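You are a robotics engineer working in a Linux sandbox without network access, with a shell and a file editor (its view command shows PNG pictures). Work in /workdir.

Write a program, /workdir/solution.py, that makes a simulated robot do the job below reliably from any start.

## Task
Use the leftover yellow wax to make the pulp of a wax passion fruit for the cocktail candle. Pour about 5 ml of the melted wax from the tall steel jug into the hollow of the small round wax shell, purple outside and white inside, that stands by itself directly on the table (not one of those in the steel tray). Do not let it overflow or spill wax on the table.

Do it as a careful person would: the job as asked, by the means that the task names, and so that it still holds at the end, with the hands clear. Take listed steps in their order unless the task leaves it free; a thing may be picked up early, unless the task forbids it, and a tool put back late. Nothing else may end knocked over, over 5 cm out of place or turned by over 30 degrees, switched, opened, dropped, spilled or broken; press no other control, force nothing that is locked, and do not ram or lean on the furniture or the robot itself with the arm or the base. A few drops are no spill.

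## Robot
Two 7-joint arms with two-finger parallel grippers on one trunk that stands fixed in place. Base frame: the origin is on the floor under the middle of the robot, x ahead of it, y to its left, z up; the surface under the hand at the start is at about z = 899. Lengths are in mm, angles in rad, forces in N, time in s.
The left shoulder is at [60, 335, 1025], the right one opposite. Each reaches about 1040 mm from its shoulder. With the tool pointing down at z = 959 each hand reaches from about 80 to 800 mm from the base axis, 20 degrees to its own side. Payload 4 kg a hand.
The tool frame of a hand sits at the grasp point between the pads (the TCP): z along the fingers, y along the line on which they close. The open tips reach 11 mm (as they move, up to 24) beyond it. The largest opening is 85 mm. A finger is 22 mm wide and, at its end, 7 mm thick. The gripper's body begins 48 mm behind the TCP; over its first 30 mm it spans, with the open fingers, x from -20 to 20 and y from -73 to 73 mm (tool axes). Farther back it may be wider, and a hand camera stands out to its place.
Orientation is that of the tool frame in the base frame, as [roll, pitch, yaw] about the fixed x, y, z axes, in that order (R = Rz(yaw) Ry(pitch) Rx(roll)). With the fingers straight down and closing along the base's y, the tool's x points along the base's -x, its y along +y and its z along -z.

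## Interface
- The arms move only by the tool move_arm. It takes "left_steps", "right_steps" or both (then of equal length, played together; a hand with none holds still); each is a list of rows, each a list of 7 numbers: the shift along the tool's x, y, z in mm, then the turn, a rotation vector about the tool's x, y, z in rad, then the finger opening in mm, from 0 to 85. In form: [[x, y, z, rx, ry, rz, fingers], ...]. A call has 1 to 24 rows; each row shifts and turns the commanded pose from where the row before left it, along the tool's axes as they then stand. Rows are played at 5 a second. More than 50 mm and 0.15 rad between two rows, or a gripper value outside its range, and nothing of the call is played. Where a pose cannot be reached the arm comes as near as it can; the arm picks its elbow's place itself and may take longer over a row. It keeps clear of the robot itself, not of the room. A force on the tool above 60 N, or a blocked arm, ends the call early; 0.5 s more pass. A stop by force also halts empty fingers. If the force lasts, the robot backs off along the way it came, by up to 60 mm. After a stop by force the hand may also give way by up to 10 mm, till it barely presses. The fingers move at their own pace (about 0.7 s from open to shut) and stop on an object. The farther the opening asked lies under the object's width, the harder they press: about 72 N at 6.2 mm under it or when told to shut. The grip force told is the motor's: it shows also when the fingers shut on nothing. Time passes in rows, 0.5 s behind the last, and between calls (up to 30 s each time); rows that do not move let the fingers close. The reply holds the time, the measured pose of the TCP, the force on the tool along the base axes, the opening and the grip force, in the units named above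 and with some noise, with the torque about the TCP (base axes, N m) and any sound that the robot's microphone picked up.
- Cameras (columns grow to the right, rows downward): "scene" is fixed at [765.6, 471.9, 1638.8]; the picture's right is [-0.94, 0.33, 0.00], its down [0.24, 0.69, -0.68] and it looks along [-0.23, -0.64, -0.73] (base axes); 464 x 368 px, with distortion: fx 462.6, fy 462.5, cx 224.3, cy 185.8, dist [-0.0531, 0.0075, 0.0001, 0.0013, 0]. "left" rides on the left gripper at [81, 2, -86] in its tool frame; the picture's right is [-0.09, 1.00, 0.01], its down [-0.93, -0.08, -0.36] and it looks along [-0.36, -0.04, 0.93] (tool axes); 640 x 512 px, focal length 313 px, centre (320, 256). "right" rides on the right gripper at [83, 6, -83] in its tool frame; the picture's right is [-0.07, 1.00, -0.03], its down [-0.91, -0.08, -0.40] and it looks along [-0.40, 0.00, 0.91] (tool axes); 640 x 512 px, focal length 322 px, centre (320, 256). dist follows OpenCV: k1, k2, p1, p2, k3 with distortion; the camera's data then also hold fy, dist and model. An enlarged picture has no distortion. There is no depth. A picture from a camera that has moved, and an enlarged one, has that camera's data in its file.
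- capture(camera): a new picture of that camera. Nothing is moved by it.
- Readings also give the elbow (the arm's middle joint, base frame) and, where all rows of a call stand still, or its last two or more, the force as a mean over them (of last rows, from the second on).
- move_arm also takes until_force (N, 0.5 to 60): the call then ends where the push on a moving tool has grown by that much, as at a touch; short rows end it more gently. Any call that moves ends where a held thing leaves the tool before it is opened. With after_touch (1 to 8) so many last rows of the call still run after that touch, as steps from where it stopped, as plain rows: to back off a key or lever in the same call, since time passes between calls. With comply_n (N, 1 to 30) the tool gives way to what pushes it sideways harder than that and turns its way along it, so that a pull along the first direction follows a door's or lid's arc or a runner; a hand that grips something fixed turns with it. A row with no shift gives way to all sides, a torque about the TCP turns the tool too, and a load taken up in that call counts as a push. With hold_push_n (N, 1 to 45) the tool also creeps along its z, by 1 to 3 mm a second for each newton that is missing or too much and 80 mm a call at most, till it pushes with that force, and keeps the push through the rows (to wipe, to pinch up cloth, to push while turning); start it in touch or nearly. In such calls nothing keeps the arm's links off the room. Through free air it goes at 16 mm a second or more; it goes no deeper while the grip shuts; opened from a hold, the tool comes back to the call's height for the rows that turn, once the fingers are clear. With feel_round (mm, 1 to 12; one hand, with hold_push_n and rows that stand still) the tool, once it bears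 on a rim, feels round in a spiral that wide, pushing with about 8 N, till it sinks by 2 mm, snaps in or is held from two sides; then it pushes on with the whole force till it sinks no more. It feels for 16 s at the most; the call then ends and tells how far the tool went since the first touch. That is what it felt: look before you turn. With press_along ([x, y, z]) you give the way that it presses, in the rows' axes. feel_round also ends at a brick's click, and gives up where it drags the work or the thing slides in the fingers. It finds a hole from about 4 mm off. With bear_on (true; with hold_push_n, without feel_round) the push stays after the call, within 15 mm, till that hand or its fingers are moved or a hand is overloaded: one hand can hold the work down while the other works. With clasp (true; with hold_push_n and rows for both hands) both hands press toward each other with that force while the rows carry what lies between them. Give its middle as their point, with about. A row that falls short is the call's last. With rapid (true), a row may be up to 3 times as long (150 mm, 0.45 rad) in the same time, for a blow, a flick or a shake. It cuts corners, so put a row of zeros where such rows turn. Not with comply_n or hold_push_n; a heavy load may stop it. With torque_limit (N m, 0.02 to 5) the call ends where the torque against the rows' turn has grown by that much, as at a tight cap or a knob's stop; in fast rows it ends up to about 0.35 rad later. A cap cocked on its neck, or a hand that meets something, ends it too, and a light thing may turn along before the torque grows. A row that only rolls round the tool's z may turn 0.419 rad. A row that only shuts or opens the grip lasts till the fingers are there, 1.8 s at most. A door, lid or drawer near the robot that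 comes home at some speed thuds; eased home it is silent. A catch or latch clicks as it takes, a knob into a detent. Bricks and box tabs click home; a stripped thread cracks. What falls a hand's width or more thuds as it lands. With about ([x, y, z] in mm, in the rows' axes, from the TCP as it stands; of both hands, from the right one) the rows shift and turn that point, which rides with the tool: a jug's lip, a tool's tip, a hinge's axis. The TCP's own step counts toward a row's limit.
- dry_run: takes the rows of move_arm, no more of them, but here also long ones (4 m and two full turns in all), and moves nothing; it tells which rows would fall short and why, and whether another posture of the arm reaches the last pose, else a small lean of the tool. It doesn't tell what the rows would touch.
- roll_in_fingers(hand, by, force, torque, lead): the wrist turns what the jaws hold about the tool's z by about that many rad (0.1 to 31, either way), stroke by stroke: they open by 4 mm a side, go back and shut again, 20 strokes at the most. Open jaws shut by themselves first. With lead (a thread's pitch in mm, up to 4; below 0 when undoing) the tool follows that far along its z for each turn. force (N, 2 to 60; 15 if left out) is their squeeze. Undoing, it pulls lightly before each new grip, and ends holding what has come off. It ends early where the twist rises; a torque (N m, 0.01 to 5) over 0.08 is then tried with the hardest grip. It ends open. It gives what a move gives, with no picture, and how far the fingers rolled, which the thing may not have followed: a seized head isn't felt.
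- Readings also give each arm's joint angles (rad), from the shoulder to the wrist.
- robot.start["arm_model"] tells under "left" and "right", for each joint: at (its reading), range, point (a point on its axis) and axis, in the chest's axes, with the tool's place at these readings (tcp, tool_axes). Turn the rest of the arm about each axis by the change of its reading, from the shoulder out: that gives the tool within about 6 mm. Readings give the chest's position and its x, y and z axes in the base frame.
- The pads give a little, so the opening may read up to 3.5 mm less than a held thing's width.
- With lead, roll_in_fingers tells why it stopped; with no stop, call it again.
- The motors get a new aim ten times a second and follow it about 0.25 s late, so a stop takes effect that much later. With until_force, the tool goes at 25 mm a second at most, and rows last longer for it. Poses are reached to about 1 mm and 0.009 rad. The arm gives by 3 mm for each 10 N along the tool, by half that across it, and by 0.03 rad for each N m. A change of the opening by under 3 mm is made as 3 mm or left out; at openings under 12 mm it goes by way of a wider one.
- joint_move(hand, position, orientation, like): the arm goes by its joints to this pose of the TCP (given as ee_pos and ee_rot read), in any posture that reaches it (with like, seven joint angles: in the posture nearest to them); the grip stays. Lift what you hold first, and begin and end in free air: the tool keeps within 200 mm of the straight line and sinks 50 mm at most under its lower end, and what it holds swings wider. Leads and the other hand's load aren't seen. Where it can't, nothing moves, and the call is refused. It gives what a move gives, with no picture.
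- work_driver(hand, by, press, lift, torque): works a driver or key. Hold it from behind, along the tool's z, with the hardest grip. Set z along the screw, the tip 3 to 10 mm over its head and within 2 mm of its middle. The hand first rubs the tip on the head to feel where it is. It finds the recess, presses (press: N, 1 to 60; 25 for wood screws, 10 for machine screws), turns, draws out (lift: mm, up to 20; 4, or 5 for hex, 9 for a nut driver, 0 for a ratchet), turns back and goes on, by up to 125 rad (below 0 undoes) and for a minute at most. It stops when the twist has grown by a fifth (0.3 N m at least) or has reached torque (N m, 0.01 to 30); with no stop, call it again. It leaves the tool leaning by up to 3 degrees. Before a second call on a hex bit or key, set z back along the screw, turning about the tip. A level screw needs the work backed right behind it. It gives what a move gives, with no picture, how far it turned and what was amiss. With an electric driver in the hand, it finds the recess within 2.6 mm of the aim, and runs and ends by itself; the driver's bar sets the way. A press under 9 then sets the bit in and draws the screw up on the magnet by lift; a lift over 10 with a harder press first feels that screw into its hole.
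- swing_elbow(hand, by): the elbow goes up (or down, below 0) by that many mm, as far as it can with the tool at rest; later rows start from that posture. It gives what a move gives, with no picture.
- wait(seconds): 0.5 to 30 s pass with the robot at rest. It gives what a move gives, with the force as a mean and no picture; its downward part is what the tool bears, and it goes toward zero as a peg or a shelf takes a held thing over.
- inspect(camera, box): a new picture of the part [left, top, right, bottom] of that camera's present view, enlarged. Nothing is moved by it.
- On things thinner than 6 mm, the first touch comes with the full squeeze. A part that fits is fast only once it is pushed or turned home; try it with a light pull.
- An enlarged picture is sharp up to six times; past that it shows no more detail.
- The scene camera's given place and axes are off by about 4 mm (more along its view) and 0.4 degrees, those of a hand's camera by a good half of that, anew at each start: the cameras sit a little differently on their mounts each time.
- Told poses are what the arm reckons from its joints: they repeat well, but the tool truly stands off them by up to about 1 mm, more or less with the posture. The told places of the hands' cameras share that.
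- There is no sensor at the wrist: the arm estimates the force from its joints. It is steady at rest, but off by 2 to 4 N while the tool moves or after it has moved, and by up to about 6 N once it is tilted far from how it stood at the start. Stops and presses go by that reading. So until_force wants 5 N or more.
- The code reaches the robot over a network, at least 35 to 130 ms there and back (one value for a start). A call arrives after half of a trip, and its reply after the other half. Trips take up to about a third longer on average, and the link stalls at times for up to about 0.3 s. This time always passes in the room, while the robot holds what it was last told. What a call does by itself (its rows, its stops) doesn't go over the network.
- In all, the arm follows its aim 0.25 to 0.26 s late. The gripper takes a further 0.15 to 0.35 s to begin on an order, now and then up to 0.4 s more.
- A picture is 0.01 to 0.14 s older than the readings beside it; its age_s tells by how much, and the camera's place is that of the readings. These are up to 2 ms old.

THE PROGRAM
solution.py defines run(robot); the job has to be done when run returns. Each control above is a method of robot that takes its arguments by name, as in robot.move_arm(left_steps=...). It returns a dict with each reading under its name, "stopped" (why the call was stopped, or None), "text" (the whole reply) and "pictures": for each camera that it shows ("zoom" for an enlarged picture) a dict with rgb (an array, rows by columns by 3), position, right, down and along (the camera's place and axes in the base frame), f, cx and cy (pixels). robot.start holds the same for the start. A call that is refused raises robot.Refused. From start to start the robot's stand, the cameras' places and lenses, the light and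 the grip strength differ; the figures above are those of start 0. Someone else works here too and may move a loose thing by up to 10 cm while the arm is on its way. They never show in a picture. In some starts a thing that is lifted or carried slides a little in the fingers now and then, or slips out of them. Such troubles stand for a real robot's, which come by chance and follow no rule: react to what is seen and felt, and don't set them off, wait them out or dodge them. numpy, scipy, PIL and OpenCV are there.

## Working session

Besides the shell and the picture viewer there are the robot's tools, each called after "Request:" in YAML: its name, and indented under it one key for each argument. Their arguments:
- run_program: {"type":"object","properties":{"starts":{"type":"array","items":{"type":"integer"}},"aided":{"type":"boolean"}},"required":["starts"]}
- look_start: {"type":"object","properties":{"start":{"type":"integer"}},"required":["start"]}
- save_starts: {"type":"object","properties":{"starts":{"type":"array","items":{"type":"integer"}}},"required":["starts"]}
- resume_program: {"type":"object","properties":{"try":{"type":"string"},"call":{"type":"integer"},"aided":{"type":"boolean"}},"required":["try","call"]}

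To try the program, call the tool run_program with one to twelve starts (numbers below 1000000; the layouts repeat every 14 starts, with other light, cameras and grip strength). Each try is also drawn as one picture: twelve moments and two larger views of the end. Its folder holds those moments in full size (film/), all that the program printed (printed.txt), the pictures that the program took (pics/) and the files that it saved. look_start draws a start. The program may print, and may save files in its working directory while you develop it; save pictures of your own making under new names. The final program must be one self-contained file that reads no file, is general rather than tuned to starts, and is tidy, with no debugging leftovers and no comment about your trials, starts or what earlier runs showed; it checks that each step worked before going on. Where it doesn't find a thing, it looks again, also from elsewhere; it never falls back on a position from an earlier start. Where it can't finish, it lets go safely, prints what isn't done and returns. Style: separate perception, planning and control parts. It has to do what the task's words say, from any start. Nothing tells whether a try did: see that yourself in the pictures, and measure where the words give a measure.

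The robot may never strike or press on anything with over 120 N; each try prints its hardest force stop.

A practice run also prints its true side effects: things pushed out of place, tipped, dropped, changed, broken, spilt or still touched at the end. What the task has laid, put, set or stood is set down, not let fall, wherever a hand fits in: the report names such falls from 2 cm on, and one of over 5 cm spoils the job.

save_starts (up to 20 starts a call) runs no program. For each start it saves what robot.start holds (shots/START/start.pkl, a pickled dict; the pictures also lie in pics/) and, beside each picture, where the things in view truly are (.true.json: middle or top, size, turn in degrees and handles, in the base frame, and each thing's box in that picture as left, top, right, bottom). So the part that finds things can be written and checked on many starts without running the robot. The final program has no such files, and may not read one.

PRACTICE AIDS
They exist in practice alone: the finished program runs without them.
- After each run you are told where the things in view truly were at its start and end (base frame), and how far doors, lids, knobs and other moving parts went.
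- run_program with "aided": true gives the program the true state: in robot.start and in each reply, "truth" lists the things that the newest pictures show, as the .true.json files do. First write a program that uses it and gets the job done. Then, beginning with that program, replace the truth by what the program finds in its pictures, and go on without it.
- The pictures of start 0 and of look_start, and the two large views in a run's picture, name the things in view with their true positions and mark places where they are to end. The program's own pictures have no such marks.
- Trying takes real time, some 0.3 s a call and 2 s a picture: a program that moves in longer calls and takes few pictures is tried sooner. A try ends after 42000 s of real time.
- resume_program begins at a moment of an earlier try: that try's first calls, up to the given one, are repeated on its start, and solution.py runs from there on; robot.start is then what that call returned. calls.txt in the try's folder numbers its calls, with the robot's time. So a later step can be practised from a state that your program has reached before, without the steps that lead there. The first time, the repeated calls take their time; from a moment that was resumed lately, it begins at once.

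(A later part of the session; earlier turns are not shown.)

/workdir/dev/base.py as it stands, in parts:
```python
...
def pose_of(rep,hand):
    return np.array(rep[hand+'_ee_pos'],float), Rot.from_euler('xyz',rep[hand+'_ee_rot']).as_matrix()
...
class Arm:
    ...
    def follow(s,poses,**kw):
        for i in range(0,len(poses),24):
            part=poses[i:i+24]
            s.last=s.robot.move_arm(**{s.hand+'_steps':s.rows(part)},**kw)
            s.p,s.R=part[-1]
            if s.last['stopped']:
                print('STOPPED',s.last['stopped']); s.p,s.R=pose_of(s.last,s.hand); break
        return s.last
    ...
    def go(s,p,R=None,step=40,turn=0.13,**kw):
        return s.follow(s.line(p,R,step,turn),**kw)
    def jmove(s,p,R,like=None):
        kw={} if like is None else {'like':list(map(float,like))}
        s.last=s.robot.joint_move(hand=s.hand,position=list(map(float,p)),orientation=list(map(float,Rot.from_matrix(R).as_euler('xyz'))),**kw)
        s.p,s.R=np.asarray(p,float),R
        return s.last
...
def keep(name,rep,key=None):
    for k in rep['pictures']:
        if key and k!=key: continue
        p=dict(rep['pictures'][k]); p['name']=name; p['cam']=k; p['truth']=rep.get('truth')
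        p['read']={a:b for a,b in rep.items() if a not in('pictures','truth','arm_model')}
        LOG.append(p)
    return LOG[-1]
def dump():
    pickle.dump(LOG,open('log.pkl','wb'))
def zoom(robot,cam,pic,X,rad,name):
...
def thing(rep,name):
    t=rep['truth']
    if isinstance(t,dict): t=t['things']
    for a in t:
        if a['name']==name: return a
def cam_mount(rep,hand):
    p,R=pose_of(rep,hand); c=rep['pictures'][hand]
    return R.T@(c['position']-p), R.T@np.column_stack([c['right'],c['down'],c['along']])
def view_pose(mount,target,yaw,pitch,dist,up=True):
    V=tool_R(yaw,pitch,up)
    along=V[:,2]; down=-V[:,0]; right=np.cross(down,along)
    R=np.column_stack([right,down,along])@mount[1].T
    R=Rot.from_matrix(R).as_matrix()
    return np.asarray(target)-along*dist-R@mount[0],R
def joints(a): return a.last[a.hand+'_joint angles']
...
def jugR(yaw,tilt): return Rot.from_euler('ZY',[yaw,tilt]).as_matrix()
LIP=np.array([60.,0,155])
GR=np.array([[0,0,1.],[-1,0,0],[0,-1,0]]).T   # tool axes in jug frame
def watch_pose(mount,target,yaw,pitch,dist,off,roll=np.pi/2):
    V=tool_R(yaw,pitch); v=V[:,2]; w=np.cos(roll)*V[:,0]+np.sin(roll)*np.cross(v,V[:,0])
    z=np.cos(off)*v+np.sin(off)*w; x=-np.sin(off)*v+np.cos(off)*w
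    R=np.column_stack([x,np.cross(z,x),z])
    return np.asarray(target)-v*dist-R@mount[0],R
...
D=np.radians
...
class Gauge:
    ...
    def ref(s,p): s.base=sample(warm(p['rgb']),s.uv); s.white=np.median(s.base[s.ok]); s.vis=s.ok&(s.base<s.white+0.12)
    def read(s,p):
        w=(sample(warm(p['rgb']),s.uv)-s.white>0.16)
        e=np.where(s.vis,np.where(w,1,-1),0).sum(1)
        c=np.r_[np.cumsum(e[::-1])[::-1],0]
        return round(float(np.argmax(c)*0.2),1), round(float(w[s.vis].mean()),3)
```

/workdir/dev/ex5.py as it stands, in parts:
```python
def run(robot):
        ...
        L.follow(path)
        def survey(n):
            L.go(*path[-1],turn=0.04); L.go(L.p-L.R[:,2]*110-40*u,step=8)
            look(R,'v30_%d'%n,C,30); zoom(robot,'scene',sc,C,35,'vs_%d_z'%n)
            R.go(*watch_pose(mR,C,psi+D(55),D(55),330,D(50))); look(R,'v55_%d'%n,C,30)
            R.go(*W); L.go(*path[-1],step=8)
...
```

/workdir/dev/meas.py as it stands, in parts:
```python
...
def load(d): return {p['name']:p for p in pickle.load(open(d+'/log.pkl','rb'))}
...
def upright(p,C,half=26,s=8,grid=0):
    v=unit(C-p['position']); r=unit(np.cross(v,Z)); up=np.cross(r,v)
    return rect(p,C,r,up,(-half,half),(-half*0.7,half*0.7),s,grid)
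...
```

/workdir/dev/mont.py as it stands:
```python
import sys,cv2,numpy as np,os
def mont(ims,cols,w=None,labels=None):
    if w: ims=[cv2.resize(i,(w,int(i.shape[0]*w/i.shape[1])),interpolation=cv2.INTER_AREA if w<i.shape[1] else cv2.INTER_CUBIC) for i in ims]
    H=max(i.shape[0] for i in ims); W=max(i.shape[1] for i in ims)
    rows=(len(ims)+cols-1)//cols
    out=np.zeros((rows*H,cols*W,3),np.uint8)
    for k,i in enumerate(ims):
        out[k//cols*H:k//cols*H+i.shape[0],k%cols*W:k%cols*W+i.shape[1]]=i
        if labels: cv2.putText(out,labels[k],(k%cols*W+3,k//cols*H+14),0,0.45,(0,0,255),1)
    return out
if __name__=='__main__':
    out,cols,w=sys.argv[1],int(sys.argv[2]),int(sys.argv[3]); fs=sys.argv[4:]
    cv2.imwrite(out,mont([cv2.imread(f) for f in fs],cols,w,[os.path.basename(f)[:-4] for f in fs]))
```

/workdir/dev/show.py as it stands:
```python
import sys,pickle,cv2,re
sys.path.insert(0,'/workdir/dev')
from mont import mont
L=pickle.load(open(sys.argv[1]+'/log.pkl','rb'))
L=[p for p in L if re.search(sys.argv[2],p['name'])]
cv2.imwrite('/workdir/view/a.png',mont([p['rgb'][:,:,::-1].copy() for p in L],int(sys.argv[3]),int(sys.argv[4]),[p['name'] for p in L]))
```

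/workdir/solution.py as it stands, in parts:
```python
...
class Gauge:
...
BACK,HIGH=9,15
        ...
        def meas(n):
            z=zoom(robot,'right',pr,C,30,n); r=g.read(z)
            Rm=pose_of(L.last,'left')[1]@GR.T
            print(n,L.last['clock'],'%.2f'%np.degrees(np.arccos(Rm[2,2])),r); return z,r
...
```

View /workdir/view/a.png

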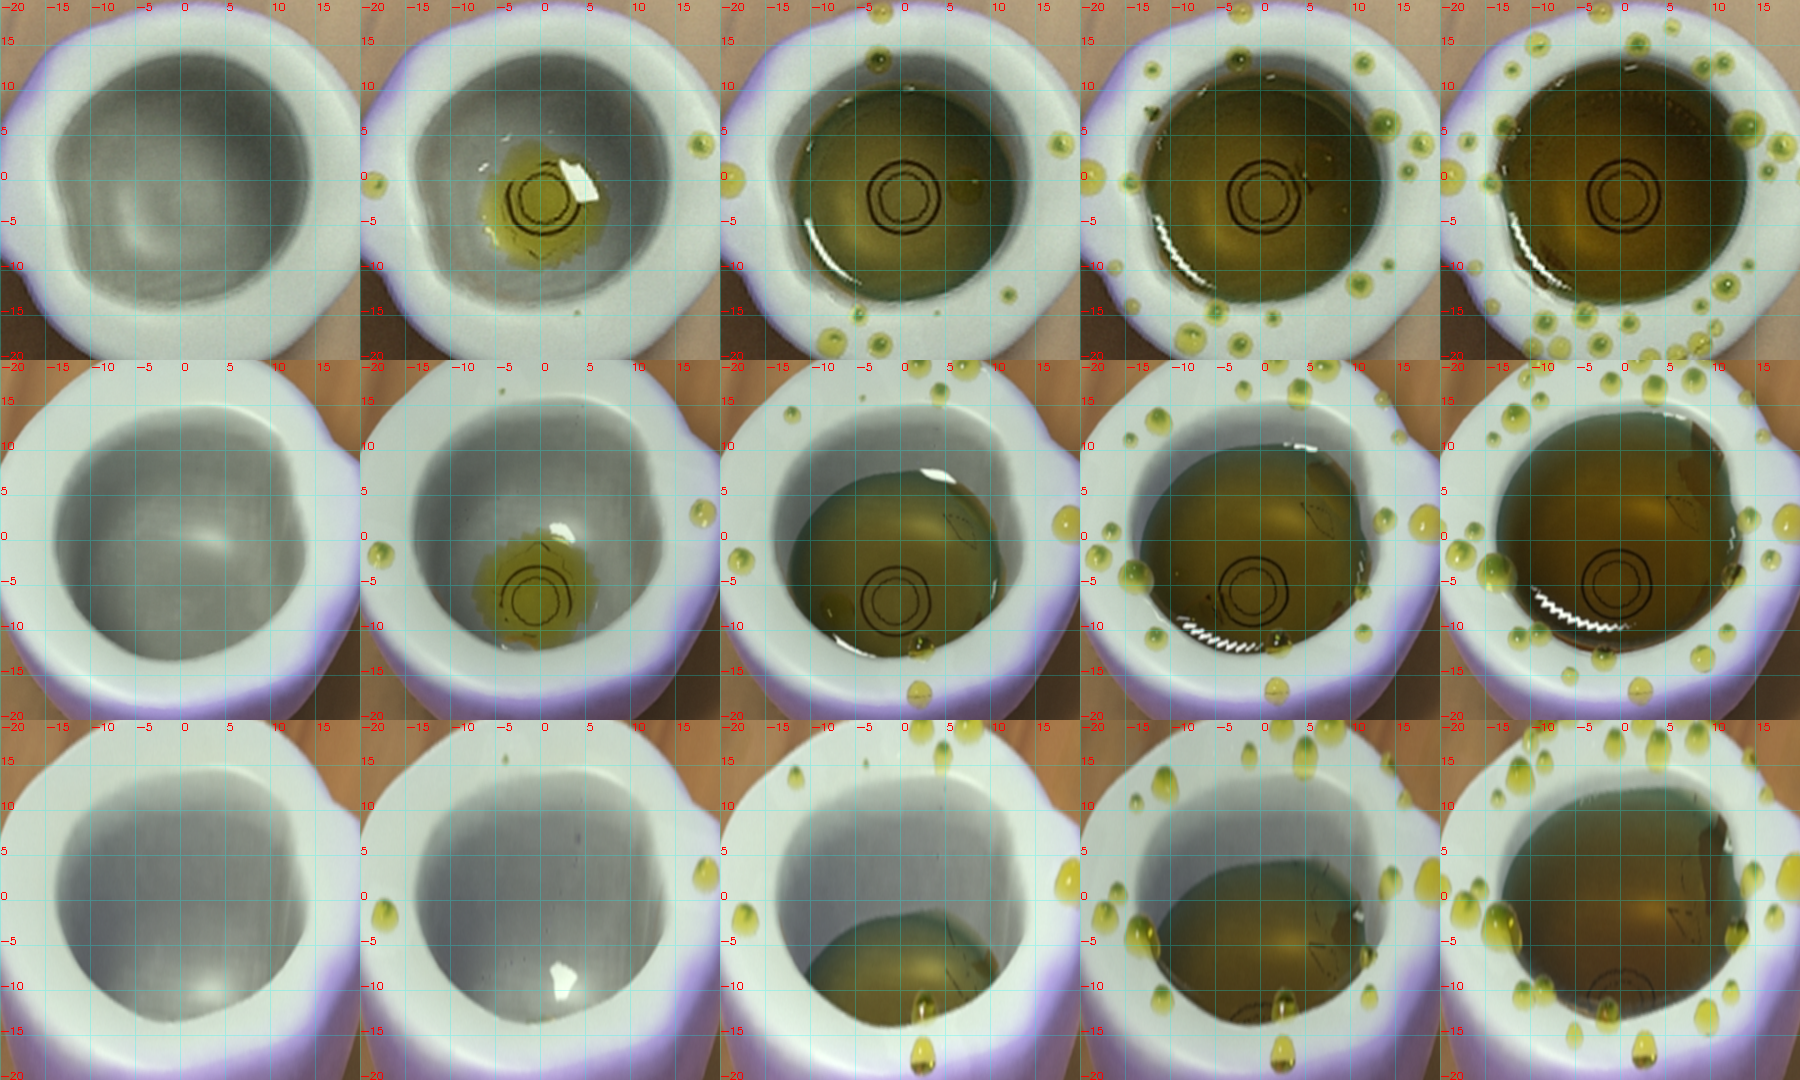

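```bash
cd /workdir; cat > dev/ex6.py <<'EOF'
def run(robot):
    S=robot.start
    jug=thing(S,'steel pouring jug'); sh=thing(S,'wax fruit shell')
    H=np.array(jug['handles'][0]); yaw=np.radians(jug['yaw']); C=np.array(sh['centre']); C[2]=sh['foot_top_z'][1]; T=jug['foot_top_z'][0]
    R=Arm(robot,'right'); L=Arm(robot,'left')
    mR=cam_mount(S,'right'); mL=cam_mount(S,'left')
    def look(arm,name,X=None,rad=0):
        p=keep(name,robot.capture(camera=arm.hand))
        if rad: zoom(robot,arm.hand,p,X,rad,name+'_z')
        return p
    try:
        G=np.array([-95,4,108])
        psi=D(50)
        Rj=jugR(yaw,0); O=H-Rj@[-94.3,0,100]; M=O+155*Z
        R.go([450,-250,1200])
        R.jmove(*view_pose(mR,[720,-50,950],D(20),D(58),450)); look(R,'wide')
        if MISS:
            R.go(*watch_pose(mR,M,D(22),D(88),230,D(42),roll=0)); p=look(R,'jtop',M,105); zoom(robot,'right',p,C,40,'stop_z')
            R.go(*watch_pose(mR,M,D(70),D(52),260,D(42),roll=0.7)); p=look(R,'jobl',M,105); zoom(robot,'right',p,C,40,'sobl_z')
        R.go(*watch_pose(mR,C,psi+D(55),D(30),380,D(50)))
        P=O+Rj@G; Q=Rj@GR
        L.jmove(P-Q[:,2]*130+60*Z,Q,like=[0.2,0.9,-0.4,1.9,0.3,-1.1,0.2])
        L.grip=26
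        L.go(P-Q[:,2]*80+60*Z); look(L,'pre')
        jug=thing(L.last,'steel pouring jug'); H=np.array(jug['handles'][0]); yaw=np.radians(jug['yaw'])
        Rj=jugR(yaw,0); O=H-Rj@[-94.3,0,100]
        P=O+Rj@G; Q=Rj@GR
        L.go(P-Q[:,2]*60)
        L.go(P,step=12)
        L.grip=0
        L.go(P); look(L,'shut')
        L.go(P+20*Z,step=4); look(L,'lift')
        sh=thing(L.last,'wax fruit shell'); C[:2]=sh['centre'][:2]
        look(R,'rempty',C,30)
        lip0=O+Rj@LIP+20*Z
        def at(lip,y,t):
            Rj=jugR(y,t); return lip+Rj@(G-LIP),Rj@GR
        u=jugR(psi,0)[:,0]
        lip1=C-BACK*u+HIGH*Z-MISS*u*70
        def tilt(t):
            lip=lip1.copy(); lip[2]=max(lip1[2],T+8+155*np.cos(D(t))-8.5*np.sin(D(t)))
            return at(lip,psi,D(t))
        path=[]
        t=70
        for k in range(1,41):
            a=min(1,k/30); lip=lip0+(lip1-lip0)*a; b=D(t)*k/40
            lip[2]=max(lip1[2],T+20+155*np.cos(b)-8.5*np.sin(b))
            path.append(at(lip,yaw+(psi-yaw)*a,b))
        L.follow(path); look(L,'tilt')
        L.follow([tilt(a) for a in np.arange(70,100,0.2)])
        robot.wait(seconds=10); look(R,'full',C,30)
    finally:
        dump()
EOF
(cat dev/base.py; echo "BACK,HIGH,MISS=7,15,1"; cat dev/ex6.py) > solution.py
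```

```text
(no output)
```

Request:
run_program:
  starts: [14,1,2,3,4]
  aided: true

```text
start 14: the program ran to its end; ended at 86 s after 36 calls; force stops 0; side effects: pot tipped; spilled 84 ml or g; pot is still touched; something was spilt; picture: runs/007_start14/film.png
truly, at the start (base frame, mm): steel pouring jug middle [689.0, -47.0, 977.0], turned 52.0 degrees; wax fruit shell middle [800.0, 28.0, 910.0], turned -103.0 degrees; waxy teaspoon middle [649.0, -209.0, 905.0], turned 34.0 degrees; cardboard wick holder middle [785.0, 200.0, 1066.0], turned -130.0 degrees; kitchen scale tare button middle [603.0, 412.0, 918.0], slid to -0.0 (shut 0.0, open 2.0)
truly, at the end (base frame, mm): steel pouring jug middle [707.0, -82.0, 1035.0], turned -130.0 degrees; wax fruit shell middle [800.0, 28.0, 910.0], turned -103.0 degrees; garland stem middle [916.0, -241.0, 931.0], turned to 0.0 degrees (shut 0.0, open 70.0); garland stem middle [919.0, -159.0, 925.0], turned to 0.2 degrees (shut 0.0, open 70.0); garland stem middle [927.0, -86.0, 931.0], turned to 0.0 degrees (shut 0.0, open 70.0); garland stem middle [902.0, -310.0, 925.0], turned to 0.6 degrees (shut 0.0, open 70.0); silk flower garland middle [920.0, -6.0, 925.0], turned -93.0 degrees; garland stem middle [910.0, -401.0, 932.0], turned to 0.0 degrees (shut 0.0, open 70.0); cardboard wick holder middle [785.0, 200.0, 1066.0], turned -130.0 degrees; waxy teaspoon middle [649.0, -209.0, 905.0], turned 34.0 degrees; cocktail glass candle middle [782.0, 200.0, 1002.0], turned -130.0 degrees; garland stem middle [933.0, 75.0, 929.0], turned to 0.0 degrees (shut 0.0, open 70.0); garland stem middle [907.0, -481.0, 925.0], turned to -0.0 degrees (shut 0.0, open 70.0); garland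 stem middle [930.0, 163.0, 926.0], turned to 0.5 degrees (shut 0.0, open 70.0); garland stem middle [946.0, 248.0, 924.0], turned to 0.0 degrees (shut 0.0, open 70.0); dial thermometer middle [757.0, -608.0, 1006.0], turned -89.0 degrees
truly, parts that move: kitchen scale tare button slides from 0 (shut) to 2 (open) mm: -0 at the start, -0 to -0 on the way, -0 at the end; garland stem turns from 0 (shut) to 70 (open) degrees: 0 at the start, 0 to 0 on the way, 0 at the end; garland stem turns from 0 (shut) to 70 (open) degrees: 0 at the start, 0 to 0 on the way, 0 at the end; garland stem turns from 0 (shut) to 70 (open) degrees: 0.2 at the start, 0.2 to 0.2 on the way, 0.2 at the end; garland stem turns from 0 (shut) to 70 (open) degrees: 0 at the start, 0 to 0 on the way, 0 at the end; garland stem turns from 0 (shut) to 70 (open) degrees: 0.5 at the start, 0.5 to 0.5 on the way, 0.5 at the end; garland stem turns from 0 (shut) to 70 (open) degrees: 0.6 at the start, 0.6 to 0.6 on the way, 0.6 at the end; garland stem turns from 0 (shut) to 70 (open) degrees: 0 at the start, 0 to 0 on the way, 0 at the end

start 1: the program ran to its end; ended at 89 s after 36 calls; force stops 0; side effects: pot tipped; spilled 82 ml or g; pot is still touched; something was spilt; picture: runs/007_start1/film.png
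truly, at the start (base frame, mm): steel pouring jug middle [747.0, -44.0, 981.0], turned 44.0 degrees; wax fruit shell middle [846.0, 33.0, 914.0], turned -111.0 degrees; kitchen scale tare button middle [588.0, 404.0, 923.0], slid to -0.0 (shut 0.0, open 2.0)
truly, at the end (base frame, mm): steel pouring jug middle [754.0, -76.0, 1039.0], turned -129.0 degrees; wax fruit shell middle [846.0, 33.0, 914.0], turned -111.0 degrees; garland stem middle [993.0, -214.0, 934.0], turned to -0.0 degrees (shut 0.0, open 70.0); garland stem middle [991.0, -136.0, 928.0], turned to 0.0 degrees (shut 0.0, open 70.0); garland stem middle [983.0, -280.0, 928.0], turned to 0.6 degrees (shut 0.0, open 70.0); garland stem middle [994.0, -66.0, 934.0], turned to -0.0 degrees (shut 0.0, open 70.0); garland stem middle [997.0, -367.0, 935.0], turned to -0.0 degrees (shut 0.0, open 70.0); silk flower garland middle [982.0, 10.0, 929.0], turned -89.0 degrees; garland stem middle [999.0, -444.0, 928.0], turned to -0.0 degrees (shut 0.0, open 70.0); garland stem middle [989.0, 88.0, 932.0], turned to 0.0 degrees (shut 0.0, open 70.0); cardboard wick holder middle [883.0, 260.0, 1070.0], turned -80.0 degrees; cocktail glass candle middle [881.0, 259.0, 1006.0], turned -80.0 degrees; garland stem middle [981.0, 171.0, 929.0], turned to 0.4 degrees (shut 0.0, open 70.0); garland stem middle [991.0, 253.0, 928.0], turned to 0.0 degrees (shut 0.0, open 70.0); trivet middle [666.0, -472.0, 912.0], turned -75.0 degrees; dial thermometer middle [863.0, -605.0, 1010.0], turned -89.0 degrees
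truly, parts that move: kitchen scale tare button slides from 0 (shut) to 2 (open) mm: -0 at the start, -0 to -0 on the way, -0 at the end; garland stem turns from 0 (shut) to 70 (open) degrees: -0 at the start, -0 to -0 on the way, -0 at the end; garland stem turns from 0 (shut) to 70 (open) degrees: 0 at the start, 0 to 0 on the way, 0 at the end; garland stem turns from 0 (shut) to 70 (open) degrees: 0 at the start, 0 to 0 on the way, 0 at the end; garland stem turns from 0 (shut) to 70 (open) degrees: -0 at the start, -0 to -0 on the way, -0 at the end; garland stem turns from 0 (shut) to 70 (open) degrees: 0.4 at the start, 0.4 to 0.4 on the way, 0.4 at the end; garland stem turns from 0 (shut) to 70 (open) degrees: 0.6 at the start, 0.6 to 0.6 on the way, 0.6 at the end; garland stem turns from 0 (shut) to 70 (open) degrees: 0 at the start, 0 to 0 on the way, 0 at the end

start 2: the program ran to its end; ended at 86 s after 36 calls; force stops 0; side effects: pot tipped; spilled 79 ml or g; pot is still touched; something was spilt; picture: runs/007_start2/film.png
truly, at the start (base frame, mm): steel pouring jug middle [708.0, -60.0, 969.0], turned 22.0 degrees; wax fruit shell middle [808.0, 38.0, 902.0], turned -106.0 degrees; waxy teaspoon middle [593.0, -209.0, 899.0], turned -13.0 degrees; trivet middle [647.0, -505.0, 900.0], turned -30.0 degrees
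truly, at the end (base frame, mm): steel pouring jug middle [717.0, -71.0, 1026.0], turned -131.0 degrees; wax fruit shell middle [808.0, 38.0, 902.0], turned -106.0 degrees; garland stem middle [918.0, -162.0, 921.0], turned to -0.0 degrees (shut 0.0, open 70.0); garland stem middle [905.0, -227.0, 916.0], turned to 0.6 degrees (shut 0.0, open 70.0); garland stem middle [919.0, -85.0, 916.0], turned to 0.0 degrees (shut 0.0, open 70.0); garland stem middle [915.0, -313.0, 923.0], turned to -0.0 degrees (shut 0.0, open 70.0); garland stem middle [926.0, -15.0, 922.0], turned to -0.0 degrees (shut 0.0, open 70.0); garland stem middle [914.0, -389.0, 916.0], turned to -0.0 degrees (shut 0.0, open 70.0); silk flower garland middle [917.0, 60.0, 916.0], turned -92.0 degrees; waxy teaspoon middle [593.0, -209.0, 899.0], turned -13.0 degrees; garland stem middle [928.0, 137.0, 920.0], turned to 0.0 degrees (shut 0.0, open 70.0); cardboard wick holder middle [857.0, 257.0, 1058.0], turned -137.0 degrees; cocktail glass candle middle [854.0, 258.0, 994.0], turned -137.0 degrees; garland stem middle [924.0, 219.0, 917.0], turned to 0.3 degrees (shut 0.0, open 70.0); trivet middle [647.0, -505.0, 900.0], turned -30.0 degrees; garland stem middle [938.0, 300.0, 916.0], turned to 0.0 degrees (shut 0.0, open 70.0)
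truly, parts that move: garland stem turns from 0 (shut) to 70 (open) degrees: 0 at the start, 0 to 0 on the way, 0 at the end; garland stem turns from 0 (shut) to 70 (open) degrees: -0 at the start, -0 to -0 on the way, -0 at the end; garland stem turns from 0 (shut) to 70 (open) degrees: -0 at the start, -0 to -0 on the way, -0 at the end; garland stem turns from 0 (shut) to 70 (open) degrees: 0.6 at the start, 0.6 to 0.6 on the way, 0.6 at the end; garland stem turns from 0 (shut) to 70 (open) degrees: 0 at the start, 0 to 0 on the way, 0 at the end; garland stem turns from 0 (shut) to 70 (open) degrees: -0 at the start, -0 to -0 on the way, -0 at the end; garland stem turns from 0 (shut) to 70 (open) degrees: 0.3 at the start, 0.3 to 0.3 on the way, 0.3 at the end; garland stem turns from 0 (shut) to 70 (open) degrees: -0 at the start, -0 to -0 on the way, -0 at the end

start 3: the program ran to its end; ended at 89 s after 36 calls; force stops 0; side effects: pot tipped; spilled 87 ml or g; pot is still touched; something was spilt; picture: runs/007_start3/film.png
truly, at the start (base frame, mm): steel pouring jug middle [650.0, 13.0, 971.0], turned 20.0 degrees; wax fruit shell middle [760.0, 100.0, 904.0], turned -97.0 degrees; waxy teaspoon middle [583.0, -131.0, 901.0], turned -37.0 degrees
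truly, at the end (base frame, mm): steel pouring jug middle [666.0, -10.0, 1029.0], turned -131.0 degrees; wax fruit shell middle [760.0, 100.0, 904.0], turned -97.0 degrees; garland stem middle [908.0, -165.0, 926.0], turned to 0.0 degrees (shut 0.0, open 70.0); garland stem middle [905.0, -82.0, 920.0], turned to 0.2 degrees (shut 0.0, open 70.0); garland stem middle [906.0, -8.0, 926.0], turned to 0.0 degrees (shut 0.0, open 70.0); garland stem middle [900.0, -235.0, 920.0], turned to 0.6 degrees (shut 0.0, open 70.0); cardboard wick holder middle [789.0, 207.0, 1060.0], turned -123.0 degrees; cocktail glass candle middle [787.0, 208.0, 997.0], turned -123.0 degrees; silk flower garland middle [892.0, 72.0, 920.0], turned -88.0 degrees; garland stem middle [916.0, -326.0, 928.0], turned to 0.0 degrees (shut 0.0, open 70.0); waxy teaspoon middle [583.0, -131.0, 901.0], turned -37.0 degrees; garland stem middle [898.0, 154.0, 924.0], turned to 0.0 degrees (shut 0.0, open 70.0); garland stem middle [920.0, -407.0, 920.0], turned to -0.0 degrees (shut 0.0, open 70.0); garland stem middle [888.0, 242.0, 921.0], turned to 0.5 degrees (shut 0.0, open 70.0); garland stem middle [897.0, 329.0, 919.0], turned to 0.0 degrees (shut 0.0, open 70.0); dial thermometer middle [785.0, -542.0, 1001.0], turned -85.0 degrees
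truly, parts that move: garland stem turns from 0 (shut) to 70 (open) degrees: 0 at the start, 0 to 0 on the way, 0 at the end; garland stem turns from 0 (shut) to 70 (open) degrees: 0.2 at the start, 0.2 to 0.2 on the way, 0.2 at the end; garland stem turns from 0 (shut) to 70 (open) degrees: 0 at the start, 0 to 0 on the way, 0 at the end; garland stem turns from 0 (shut) to 70 (open) degrees: 0 at the start, 0 to 0 on the way, 0 at the end; garland stem turns from 0 (shut) to 70 (open) degrees: 0.5 at the start, 0.5 to 0.5 on the way, 0.5 at the end; garland stem turns from 0 (shut) to 70 (open) degrees: 0.6 at the start, 0.6 to 0.6 on the way, 0.6 at the end; garland stem turns from 0 (shut) to 70 (open) degrees: 0 at the start, 0 to 0 on the way, 0 at the end; garland stem turns from 0 (shut) to 70 (open) degrees: -0 at the start, -0 to -0 on the way, -0 at the end

start 4: the program ran to its end; ended at 86 s after 36 calls; force stops 0; side effects: pot tipped; spilled 79 ml or g; pot is still touched; something was spilt; picture: runs/007_start4/film.png
truly, at the start (base frame, mm): steel pouring jug middle [666.0, -97.0, 985.0], turned 29.0 degrees; wax fruit shell middle [783.0, -7.0, 918.0], turned -94.0 degrees; waxy teaspoon middle [513.0, -222.0, 913.0], turned 16.0 degrees; cardboard wick holder middle [797.0, 134.0, 1073.0], turned -112.0 degrees; cocktail glass candle middle [794.0, 134.0, 1010.0], turned -112.0 degrees; kitchen scale middle [650.0, 463.0, 916.0], turned -48.0 degrees
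truly, at the end (base frame, mm): steel pouring jug middle [692.0, -116.0, 1041.0], turned -129.0 degrees; wax fruit shell middle [783.0, -7.0, 918.0], turned -94.0 degrees; garland stem middle [897.0, -273.0, 937.0], turned to -0.0 degrees (shut 0.0, open 70.0); garland stem middle [902.0, -195.0, 932.0], turned to 0.1 degrees (shut 0.0, open 70.0); garland stem middle [882.0, -339.0, 932.0], turned to 0.6 degrees (shut 0.0, open 70.0); garland stem middle [911.0, -124.0, 937.0], turned to -0.0 degrees (shut 0.0, open 70.0); silk flower garland middle [905.0, -48.0, 932.0], turned -94.0 degrees; cardboard wick holder middle [797.0, 134.0, 1073.0], turned -112.0 degrees; garland stem middle [888.0, -426.0, 939.0], turned to -0.0 degrees (shut 0.0, open 70.0); cocktail glass candle middle [794.0, 134.0, 1010.0], turned -112.0 degrees; garland stem middle [919.0, 30.0, 936.0], turned to 0.0 degrees (shut 0.0, open 70.0); garland stem middle [884.0, -503.0, 932.0], turned to -0.0 degrees (shut 0.0, open 70.0); waxy teaspoon middle [513.0, -222.0, 913.0], turned 16.0 degrees; garland stem middle [918.0, 114.0, 933.0], turned to 0.4 degrees (shut 0.0, open 70.0); garland stem middle [935.0, 195.0, 932.0], turned to 0.0 degrees (shut 0.0, open 70.0); dial thermometer middle [738.0, -650.0, 1014.0], turned -97.0 degrees
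truly, parts that move: kitchen scale tare button slides from 0 (shut) to 2 (open) mm: -0 at the start, -0 to -0 on the way, -0 at the end; garland stem turns from 0 (shut) to 70 (open) degrees: -0 at the start, -0 to -0 on the way, -0 at the end; garland stem turns from 0 (shut) to 70 (open) degrees: 0.1 at the start, 0.1 to 0.1 on the way, 0.1 at the end; garland stem turns from 0 (shut) to 70 (open) degrees: 0 at the start, 0 to 0 on the way, 0 at the end; garland stem turns from 0 (shut) to 70 (open) degrees: -0 at the start, -0 to -0 on the way, -0 at the end; garland stem turns from 0 (shut) to 70 (open) degrees: 0.4 at the start, 0.4 to 0.4 on the way, 0.4 at the end; garland stem turns from 0 (shut) to 70 (open) degrees: 0.6 at the start, 0.6 to 0.6 on the way, 0.6 at the end; garland stem turns from 0 (shut) to 70 (open) degrees: -0 at the start, -0 to -0 on the way, -0 at the end
```

```bash
cd /workdir
(cat dev/base.py; echo "BACK,HIGH,MISS=7,15,0"; cat dev/ex6.py) > solution.py
```

```text
(no output)
```

Request:
run_program:
  starts: [14,1,2,3]
  aided: true

```text
start 14: the program ran to its end; ended at 82 s after 28 calls; force stops 0; side effects: pot tipped; spilled 76 ml or g; pot is still touched; something was spilt; picture: runs/008_start14/film.png
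truly, at the start (base frame, mm): steel pouring jug middle [689.0, -47.0, 977.0], turned 52.0 degrees; wax fruit shell middle [800.0, 28.0, 910.0], turned -103.0 degrees; waxy teaspoon middle [649.0, -209.0, 905.0], turned 34.0 degrees; cardboard wick holder middle [785.0, 200.0, 1066.0], turned -130.0 degrees; kitchen scale tare button middle [603.0, 412.0, 918.0], slid to -0.0 (shut 0.0, open 2.0)
truly, at the end (base frame, mm): steel pouring jug middle [752.0, -28.0, 1035.0], turned -128.0 degrees; wax fruit shell middle [800.0, 28.0, 910.0], turned -103.0 degrees; garland stem middle [916.0, -241.0, 931.0], turned to 0.0 degrees (shut 0.0, open 70.0); garland stem middle [919.0, -159.0, 925.0], turned to 0.2 degrees (shut 0.0, open 70.0); garland stem middle [927.0, -86.0, 931.0], turned to 0.0 degrees (shut 0.0, open 70.0); garland stem middle [902.0, -310.0, 925.0], turned to 0.6 degrees (shut 0.0, open 70.0); cardboard wick holder middle [785.0, 200.0, 1066.0], turned -130.0 degrees; cocktail glass candle middle [782.0, 200.0, 1002.0], turned -130.0 degrees; silk flower garland middle [920.0, -6.0, 925.0], turned -93.0 degrees; garland stem middle [933.0, 75.0, 929.0], turned to 0.0 degrees (shut 0.0, open 70.0); garland stem middle [910.0, -401.0, 932.0], turned to 0.0 degrees (shut 0.0, open 70.0); waxy teaspoon middle [649.0, -209.0, 905.0], turned 34.0 degrees; garland stem middle [930.0, 163.0, 926.0], turned to 0.5 degrees (shut 0.0, open 70.0); garland stem middle [907.0, -481.0, 925.0], turned to -0.0 degrees (shut 0.0, open 70.0); garland stem middle [946.0, 248.0, 924.0], turned to 0.0 degrees (shut 0.0, open 70.0); garland stem middle [944.0, 349.0, 929.0], turned to -0.4 degrees (shut 0.0, open 70.0)
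truly, parts that move: kitchen scale tare button slides from 0 (shut) to 2 (open) mm: -0 at the start, -0 to -0 on the way, -0 at the end; garland stem turns from 0 (shut) to 70 (open) degrees: 0 at the start, 0 to 0 on the way, 0 at the end; garland stem turns from 0 (shut) to 70 (open) degrees: 0.2 at the start, 0.2 to 0.2 on the way, 0.2 at the end; garland stem turns from 0 (shut) to 70 (open) degrees: 0 at the start, 0 to 0 on the way, 0 at the end; garland stem turns from 0 (shut) to 70 (open) degrees: 0.6 at the start, 0.6 to 0.6 on the way, 0.6 at the end; garland stem turns from 0 (shut) to 70 (open) degrees: 0 at the start, 0 to 0 on the way, 0 at the end; garland stem turns from 0 (shut) to 70 (open) degrees: 0 at the start, 0 to 0 on the way, 0 at the end; garland stem turns from 0 (shut) to 70 (open) degrees: -0 at the start, -0 to -0 on the way, -0 at the end

start 1: the program ran to its end; ended at 84 s after 28 calls; force stops 0; side effects: pot tipped; spilled 74 ml or g; pot is still touched; something was spilt; picture: runs/008_start1/film.png
truly, at the start (base frame, mm): steel pouring jug middle [747.0, -44.0, 981.0], turned 44.0 degrees; wax fruit shell middle [846.0, 33.0, 914.0], turned -111.0 degrees; kitchen scale tare button middle [588.0, 404.0, 923.0], slid to -0.0 (shut 0.0, open 2.0)
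truly, at the end (base frame, mm): steel pouring jug middle [799.0, -23.0, 1039.0], turned -129.0 degrees; wax fruit shell middle [846.0, 33.0, 914.0], turned -111.0 degrees; garland stem middle [993.0, -214.0, 934.0], turned to -0.0 degrees (shut 0.0, open 70.0); garland stem middle [991.0, -136.0, 928.0], turned to 0.0 degrees (shut 0.0, open 70.0); garland stem middle [983.0, -280.0, 928.0], turned to 0.6 degrees (shut 0.0, open 70.0); garland stem middle [994.0, -66.0, 934.0], turned to -0.0 degrees (shut 0.0, open 70.0); garland stem middle [997.0, -367.0, 935.0], turned to -0.0 degrees (shut 0.0, open 70.0); waxy teaspoon middle [731.0, -215.0, 910.0], turned 9.0 degrees; silk flower garland middle [982.0, 10.0, 929.0], turned -89.0 degrees; garland stem middle [989.0, 88.0, 932.0], turned to 0.0 degrees (shut 0.0, open 70.0); cardboard wick holder middle [883.0, 260.0, 1070.0], turned -80.0 degrees; cocktail glass candle middle [881.0, 259.0, 1006.0], turned -80.0 degrees; garland stem middle [981.0, 171.0, 929.0], turned to 0.4 degrees (shut 0.0, open 70.0); garland stem middle [999.0, -444.0, 928.0], turned to -0.0 degrees (shut 0.0, open 70.0); garland stem middle [991.0, 253.0, 928.0], turned to 0.0 degrees (shut 0.0, open 70.0); trivet middle [666.0, -472.0, 912.0], turned -75.0 degrees
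truly, parts that move: kitchen scale tare button slides from 0 (shut) to 2 (open) mm: -0 at the start, -0 to -0 on the way, -0 at the end; garland stem turns from 0 (shut) to 70 (open) degrees: -0 at the start, -0 to -0 on the way, -0 at the end; garland stem turns from 0 (shut) to 70 (open) degrees: 0 at the start, 0 to 0 on the way, 0 at the end; garland stem turns from 0 (shut) to 70 (open) degrees: 0.6 at the start, 0.6 to 0.6 on the way, 0.6 at the end; garland stem turns from 0 (shut) to 70 (open) degrees: -0 at the start, -0 to -0 on the way, -0 at the end; garland stem turns from 0 (shut) to 70 (open) degrees: -0 at the start, -0 to -0 on the way, -0 at the end; garland stem turns from 0 (shut) to 70 (open) degrees: -0 at the start, -0 to -0 on the way, -0 at the end; garland stem turns from 0 (shut) to 70 (open) degrees: 0 at the start, 0 to 0 on the way, 0 at the end

start 2: the program ran to its end; ended at 84 s after 28 calls; force stops 0; side effects: pot tipped; spilled 71 ml or g; pot is still touched; something was spilt; picture: runs/008_start2/film.png
truly, at the start (base frame, mm): steel pouring jug middle [708.0, -60.0, 969.0], turned 22.0 degrees; wax fruit shell middle [808.0, 38.0, 902.0], turned -106.0 degrees; waxy teaspoon middle [593.0, -209.0, 899.0], turned -13.0 degrees; trivet middle [647.0, -505.0, 900.0], turned -30.0 degrees
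truly, at the end (base frame, mm): steel pouring jug middle [762.0, -17.0, 1026.0], turned -131.0 degrees; wax fruit shell middle [808.0, 38.0, 902.0], turned -106.0 degrees; garland stem middle [918.0, -162.0, 921.0], turned to -0.0 degrees (shut 0.0, open 70.0); garland stem middle [905.0, -227.0, 916.0], turned to 0.6 degrees (shut 0.0, open 70.0); garland stem middle [919.0, -85.0, 916.0], turned to 0.0 degrees (shut 0.0, open 70.0); garland stem middle [915.0, -313.0, 923.0], turned to -0.0 degrees (shut 0.0, open 70.0); garland stem middle [926.0, -15.0, 922.0], turned to -0.0 degrees (shut 0.0, open 70.0); silk flower garland middle [917.0, 60.0, 916.0], turned -92.0 degrees; garland stem middle [914.0, -389.0, 916.0], turned to -0.0 degrees (shut 0.0, open 70.0); cardboard wick holder middle [857.0, 257.0, 1058.0], turned -137.0 degrees; garland stem middle [928.0, 137.0, 920.0], turned to 0.0 degrees (shut 0.0, open 70.0); cocktail glass candle middle [854.0, 258.0, 994.0], turned -137.0 degrees; garland stem middle [924.0, 219.0, 917.0], turned to 0.3 degrees (shut 0.0, open 70.0); waxy teaspoon middle [593.0, -209.0, 899.0], turned -13.0 degrees; garland stem middle [938.0, 300.0, 916.0], turned to 0.0 degrees (shut 0.0, open 70.0); trivet middle [647.0, -505.0, 900.0], turned -30.0 degrees
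truly, parts that move: garland stem turns from 0 (shut) to 70 (open) degrees: -0 at the start, -0 to -0 on the way, -0 at the end; garland stem turns from 0 (shut) to 70 (open) degrees: 0.6 at the start, 0.6 to 0.6 on the way, 0.6 at the end; garland stem turns from 0 (shut) to 70 (open) degrees: 0 at the start, 0 to 0 on the way, 0 at the end; garland stem turns from 0 (shut) to 70 (open) degrees: -0 at the start, -0 to -0 on the way, -0 at the end; garland stem turns from 0 (shut) to 70 (open) degrees: -0 at the start, -0 to -0 on the way, -0 at the end; garland stem turns from 0 (shut) to 70 (open) degrees: -0 at the start, -0 to -0 on the way, -0 at the end; garland stem turns from 0 (shut) to 70 (open) degrees: 0 at the start, 0 to 0 on the way, 0 at the end; garland stem turns from 0 (shut) to 70 (open) degrees: 0.3 at the start, 0.3 to 0.3 on the way, 0.3 at the end

start 3: the program ran to its end; ended at 86 s after 28 calls; force stops 0; side effects: pot tipped; spilled 80 ml or g; pot is still touched; something was spilt; picture: runs/008_start3/film.png
truly, at the start (base frame, mm): steel pouring jug middle [650.0, 13.0, 971.0], turned 20.0 degrees; wax fruit shell middle [760.0, 100.0, 904.0], turned -97.0 degrees; waxy teaspoon middle [583.0, -131.0, 901.0], turned -37.0 degrees
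truly, at the end (base frame, mm): steel pouring jug middle [712.0, 43.0, 1029.0], turned -130.0 degrees; wax fruit shell middle [760.0, 100.0, 905.0], turned -97.0 degrees; cardboard wick holder middle [789.0, 207.0, 1060.0], turned -123.0 degrees; garland stem middle [908.0, -165.0, 926.0], turned to 0.0 degrees (shut 0.0, open 70.0); garland stem middle [905.0, -82.0, 920.0], turned to 0.2 degrees (shut 0.0, open 70.0); cocktail glass candle middle [787.0, 208.0, 997.0], turned -123.0 degrees; garland stem middle [906.0, -8.0, 926.0], turned to 0.0 degrees (shut 0.0, open 70.0); garland stem middle [900.0, -235.0, 920.0], turned to 0.6 degrees (shut 0.0, open 70.0); silk flower garland middle [892.0, 72.0, 920.0], turned -88.0 degrees; garland stem middle [898.0, 154.0, 924.0], turned to 0.0 degrees (shut 0.0, open 70.0); garland stem middle [916.0, -326.0, 928.0], turned to 0.0 degrees (shut 0.0, open 70.0); garland stem middle [888.0, 242.0, 921.0], turned to 0.5 degrees (shut 0.0, open 70.0); waxy teaspoon middle [583.0, -131.0, 901.0], turned -37.0 degrees; garland stem middle [920.0, -407.0, 920.0], turned to -0.0 degrees (shut 0.0, open 70.0); garland stem middle [897.0, 329.0, 919.0], turned to 0.0 degrees (shut 0.0, open 70.0); garland stem middle [887.0, 430.0, 924.0], turned to -0.5 degrees (shut 0.0, open 70.0)
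truly, parts that move: garland stem turns from 0 (shut) to 70 (open) degrees: 0 at the start, 0 to 0 on the way, 0 at the end; garland stem turns from 0 (shut) to 70 (open) degrees: 0.2 at the start, 0.2 to 0.2 on the way, 0.2 at the end; garland stem turns from 0 (shut) to 70 (open) degrees: 0 at the start, 0 to 0 on the way, 0 at the end; garland stem turns from 0 (shut) to 70 (open) degrees: 0.6 at the start, 0.6 to 0.6 on the way, 0.6 at the end; garland stem turns from 0 (shut) to 70 (open) degrees: 0 at the start, 0 to 0 on the way, 0 at the end; garland stem turns from 0 (shut) to 70 (open) degrees: 0 at the start, 0 to 0 on the way, 0 at the end; garland stem turns from 0 (shut) to 70 (open) degrees: -0 at the start, -0 to -0 on the way, -0 at the end; garland stem turns from 0 (shut) to 70 (open) degrees: 0.5 at the start, 0.5 to 0.5 on the way, 0.5 at the end
```

```bash
cd /workdir; python3 - <<'EOF'
import sys,re; sys.path.insert(0,'/workdir/dev')
from meas import *
ims=[]
for n in ('rempty_z','full_z'):
  for s in (14,1,2,3):
    L=load('runs/008_start%d'%s); sh=thing(L['rempty'],'wax fruit shell'); C=np.array(sh['centre']); C[2]=sh['foot_top_z'][1]
    ims.append(upright(L[n],C,26,8.5))
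cv2.imwrite('view/a.png',mont(ims,4))
EOF
```

```text
(no output)
```

View /workdir/view/a.png

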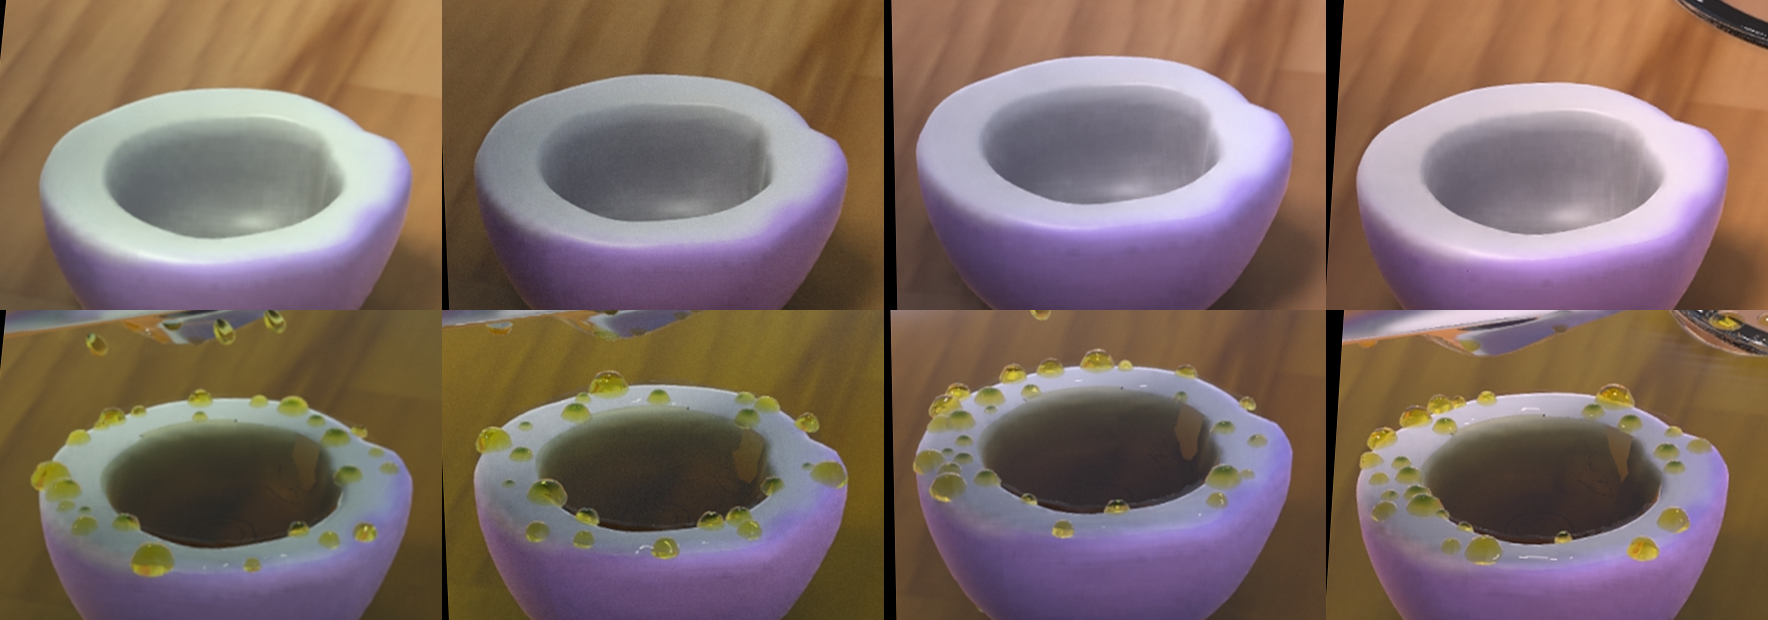

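```bash
cd /workdir; python3 - <<'EOF'
s=open('dev/ex5.py').read()
head=s[:s.index("        def survey(n):")]
open('dev/head.py','w').write(head)
open('dev/ex7.py','w').write(head+'''
        def tl():
            Rm=pose_of(L.last,'left')[1]@GR.T
            return np.degrees(np.arccos(Rm[2,2]))
        out=[]
        for a in list(np.arange(70,71.6,0.08))+list(np.arange(71.6,70,-0.08)):
            L.follow([(L.p,jugR(psi,D(a))@GR)]); out.append('%.2f:%.2f/%.3f'%(a,tl(),joints(L)[6]))
        open('res.txt','w').write(' '.join(out)+'\\n')
        def meas(n):
            z=zoom(robot,'right',pr,C,30,n); r=g.read(z); z['tilt']=tl(); z['r']=r
            return z,r
        t=79.5
        L.follow([tilt(a) for a in np.linspace(70,t,24)])
        z,_=meas('ref'); g.ref(z)
        for n in range(40):
            t+=0.2
            L.follow([tilt(t)]*4)
            z,(gap,fr)=meas('c%02d'%n)
            if gap<25: break
        for n in range(70):
            z,(gap,fr)=meas('h%02d'%n)
            if gap<6: break
        L.follow([tilt(t-2)])
        for n in range(10): meas('b%02d'%n)
    finally:
        dump()
''')
EOF
(cat dev/base.py; echo "BACK,HIGH=7,13"; cat dev/ex7.py) > solution.py
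```

```text
(no output)
```

Request:
run_program:
  starts: [0]
  aided: true

```text
start 0: the program ran to its end; ended at 100 s after 92 calls; force stops 0; side effects: pot tipped; pot is still touched; picture: runs/009_start0/film.png
truly, at the start (base frame, mm): steel pouring jug middle [689.0, -47.0, 977.0], turned 52.0 degrees; wax fruit shell middle [800.0, 28.0, 910.0], turned -103.0 degrees; cardboard wick holder middle [785.0, 199.0, 1066.0], turned -130.0 degrees; kitchen scale tare button middle [603.0, 412.0, 918.0], slid to -0.0 (shut 0.0, open 2.0); cocktail glass candle middle [782.0, 200.0, 1002.0], turned -130.0 degrees; waxy teaspoon middle [649.0, -209.0, 905.0], turned 34.0 degrees
truly, at the end (base frame, mm): steel pouring jug middle [737.0, -47.0, 1000.0], turned 50.0 degrees; wax fruit shell middle [800.0, 28.0, 910.0], turned -103.0 degrees; garland stem middle [919.0, -159.0, 925.0], turned to 0.2 degrees (shut 0.0, open 70.0); garland stem middle [916.0, -241.0, 931.0], turned to 0.0 degrees (shut 0.0, open 70.0); garland stem middle [927.0, -86.0, 931.0], turned to 0.0 degrees (shut 0.0, open 70.0); garland stem middle [902.0, -310.0, 925.0], turned to 0.6 degrees (shut 0.0, open 70.0); silk flower garland middle [920.0, -6.0, 925.0], turned -93.0 degrees; cardboard wick holder middle [785.0, 199.0, 1066.0], turned -130.0 degrees; cocktail glass candle middle [782.0, 200.0, 1002.0], turned -130.0 degrees; garland stem middle [910.0, -401.0, 932.0], turned to 0.0 degrees (shut 0.0, open 70.0); waxy teaspoon middle [649.0, -209.0, 905.0], turned 34.0 degrees; garland stem middle [933.0, 75.0, 929.0], turned to 0.0 degrees (shut 0.0, open 70.0); garland stem middle [930.0, 163.0, 926.0], turned to 0.5 degrees (shut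 0.0, open 70.0); garland stem middle [907.0, -482.0, 925.0], turned to -0.0 degrees (shut 0.0, open 70.0); garland stem middle [946.0, 248.0, 924.0], turned to 0.0 degrees (shut 0.0, open 70.0); dial thermometer middle [757.0, -608.0, 1006.0], turned -89.0 degrees
truly, parts that move: kitchen scale tare button slides from 0 (shut) to 2 (open) mm: -0 at the start, -0 to -0 on the way, -0 at the end; garland stem turns from 0 (shut) to 70 (open) degrees: 0 at the start, 0 to 0 on the way, 0 at the end; garland stem turns from 0 (shut) to 70 (open) degrees: 0.2 at the start, 0.2 to 0.2 on the way, 0.2 at the end; garland stem turns from 0 (shut) to 70 (open) degrees: 0 at the start, 0 to 0 on the way, 0 at the end; garland stem turns from 0 (shut) to 70 (open) degrees: 0 at the start, 0 to 0 on the way, 0 at the end; garland stem turns from 0 (shut) to 70 (open) degrees: 0.6 at the start, 0.6 to 0.6 on the way, 0.6 at the end; garland stem turns from 0 (shut) to 70 (open) degrees: 0.5 at the start, 0.5 to 0.5 on the way, 0.5 at the end; garland stem turns from 0 (shut) to 70 (open) degrees: 0 at the start, 0 to 0 on the way, 0 at the end
mouth [798.9  30.3 920. ] 0.42545587
```

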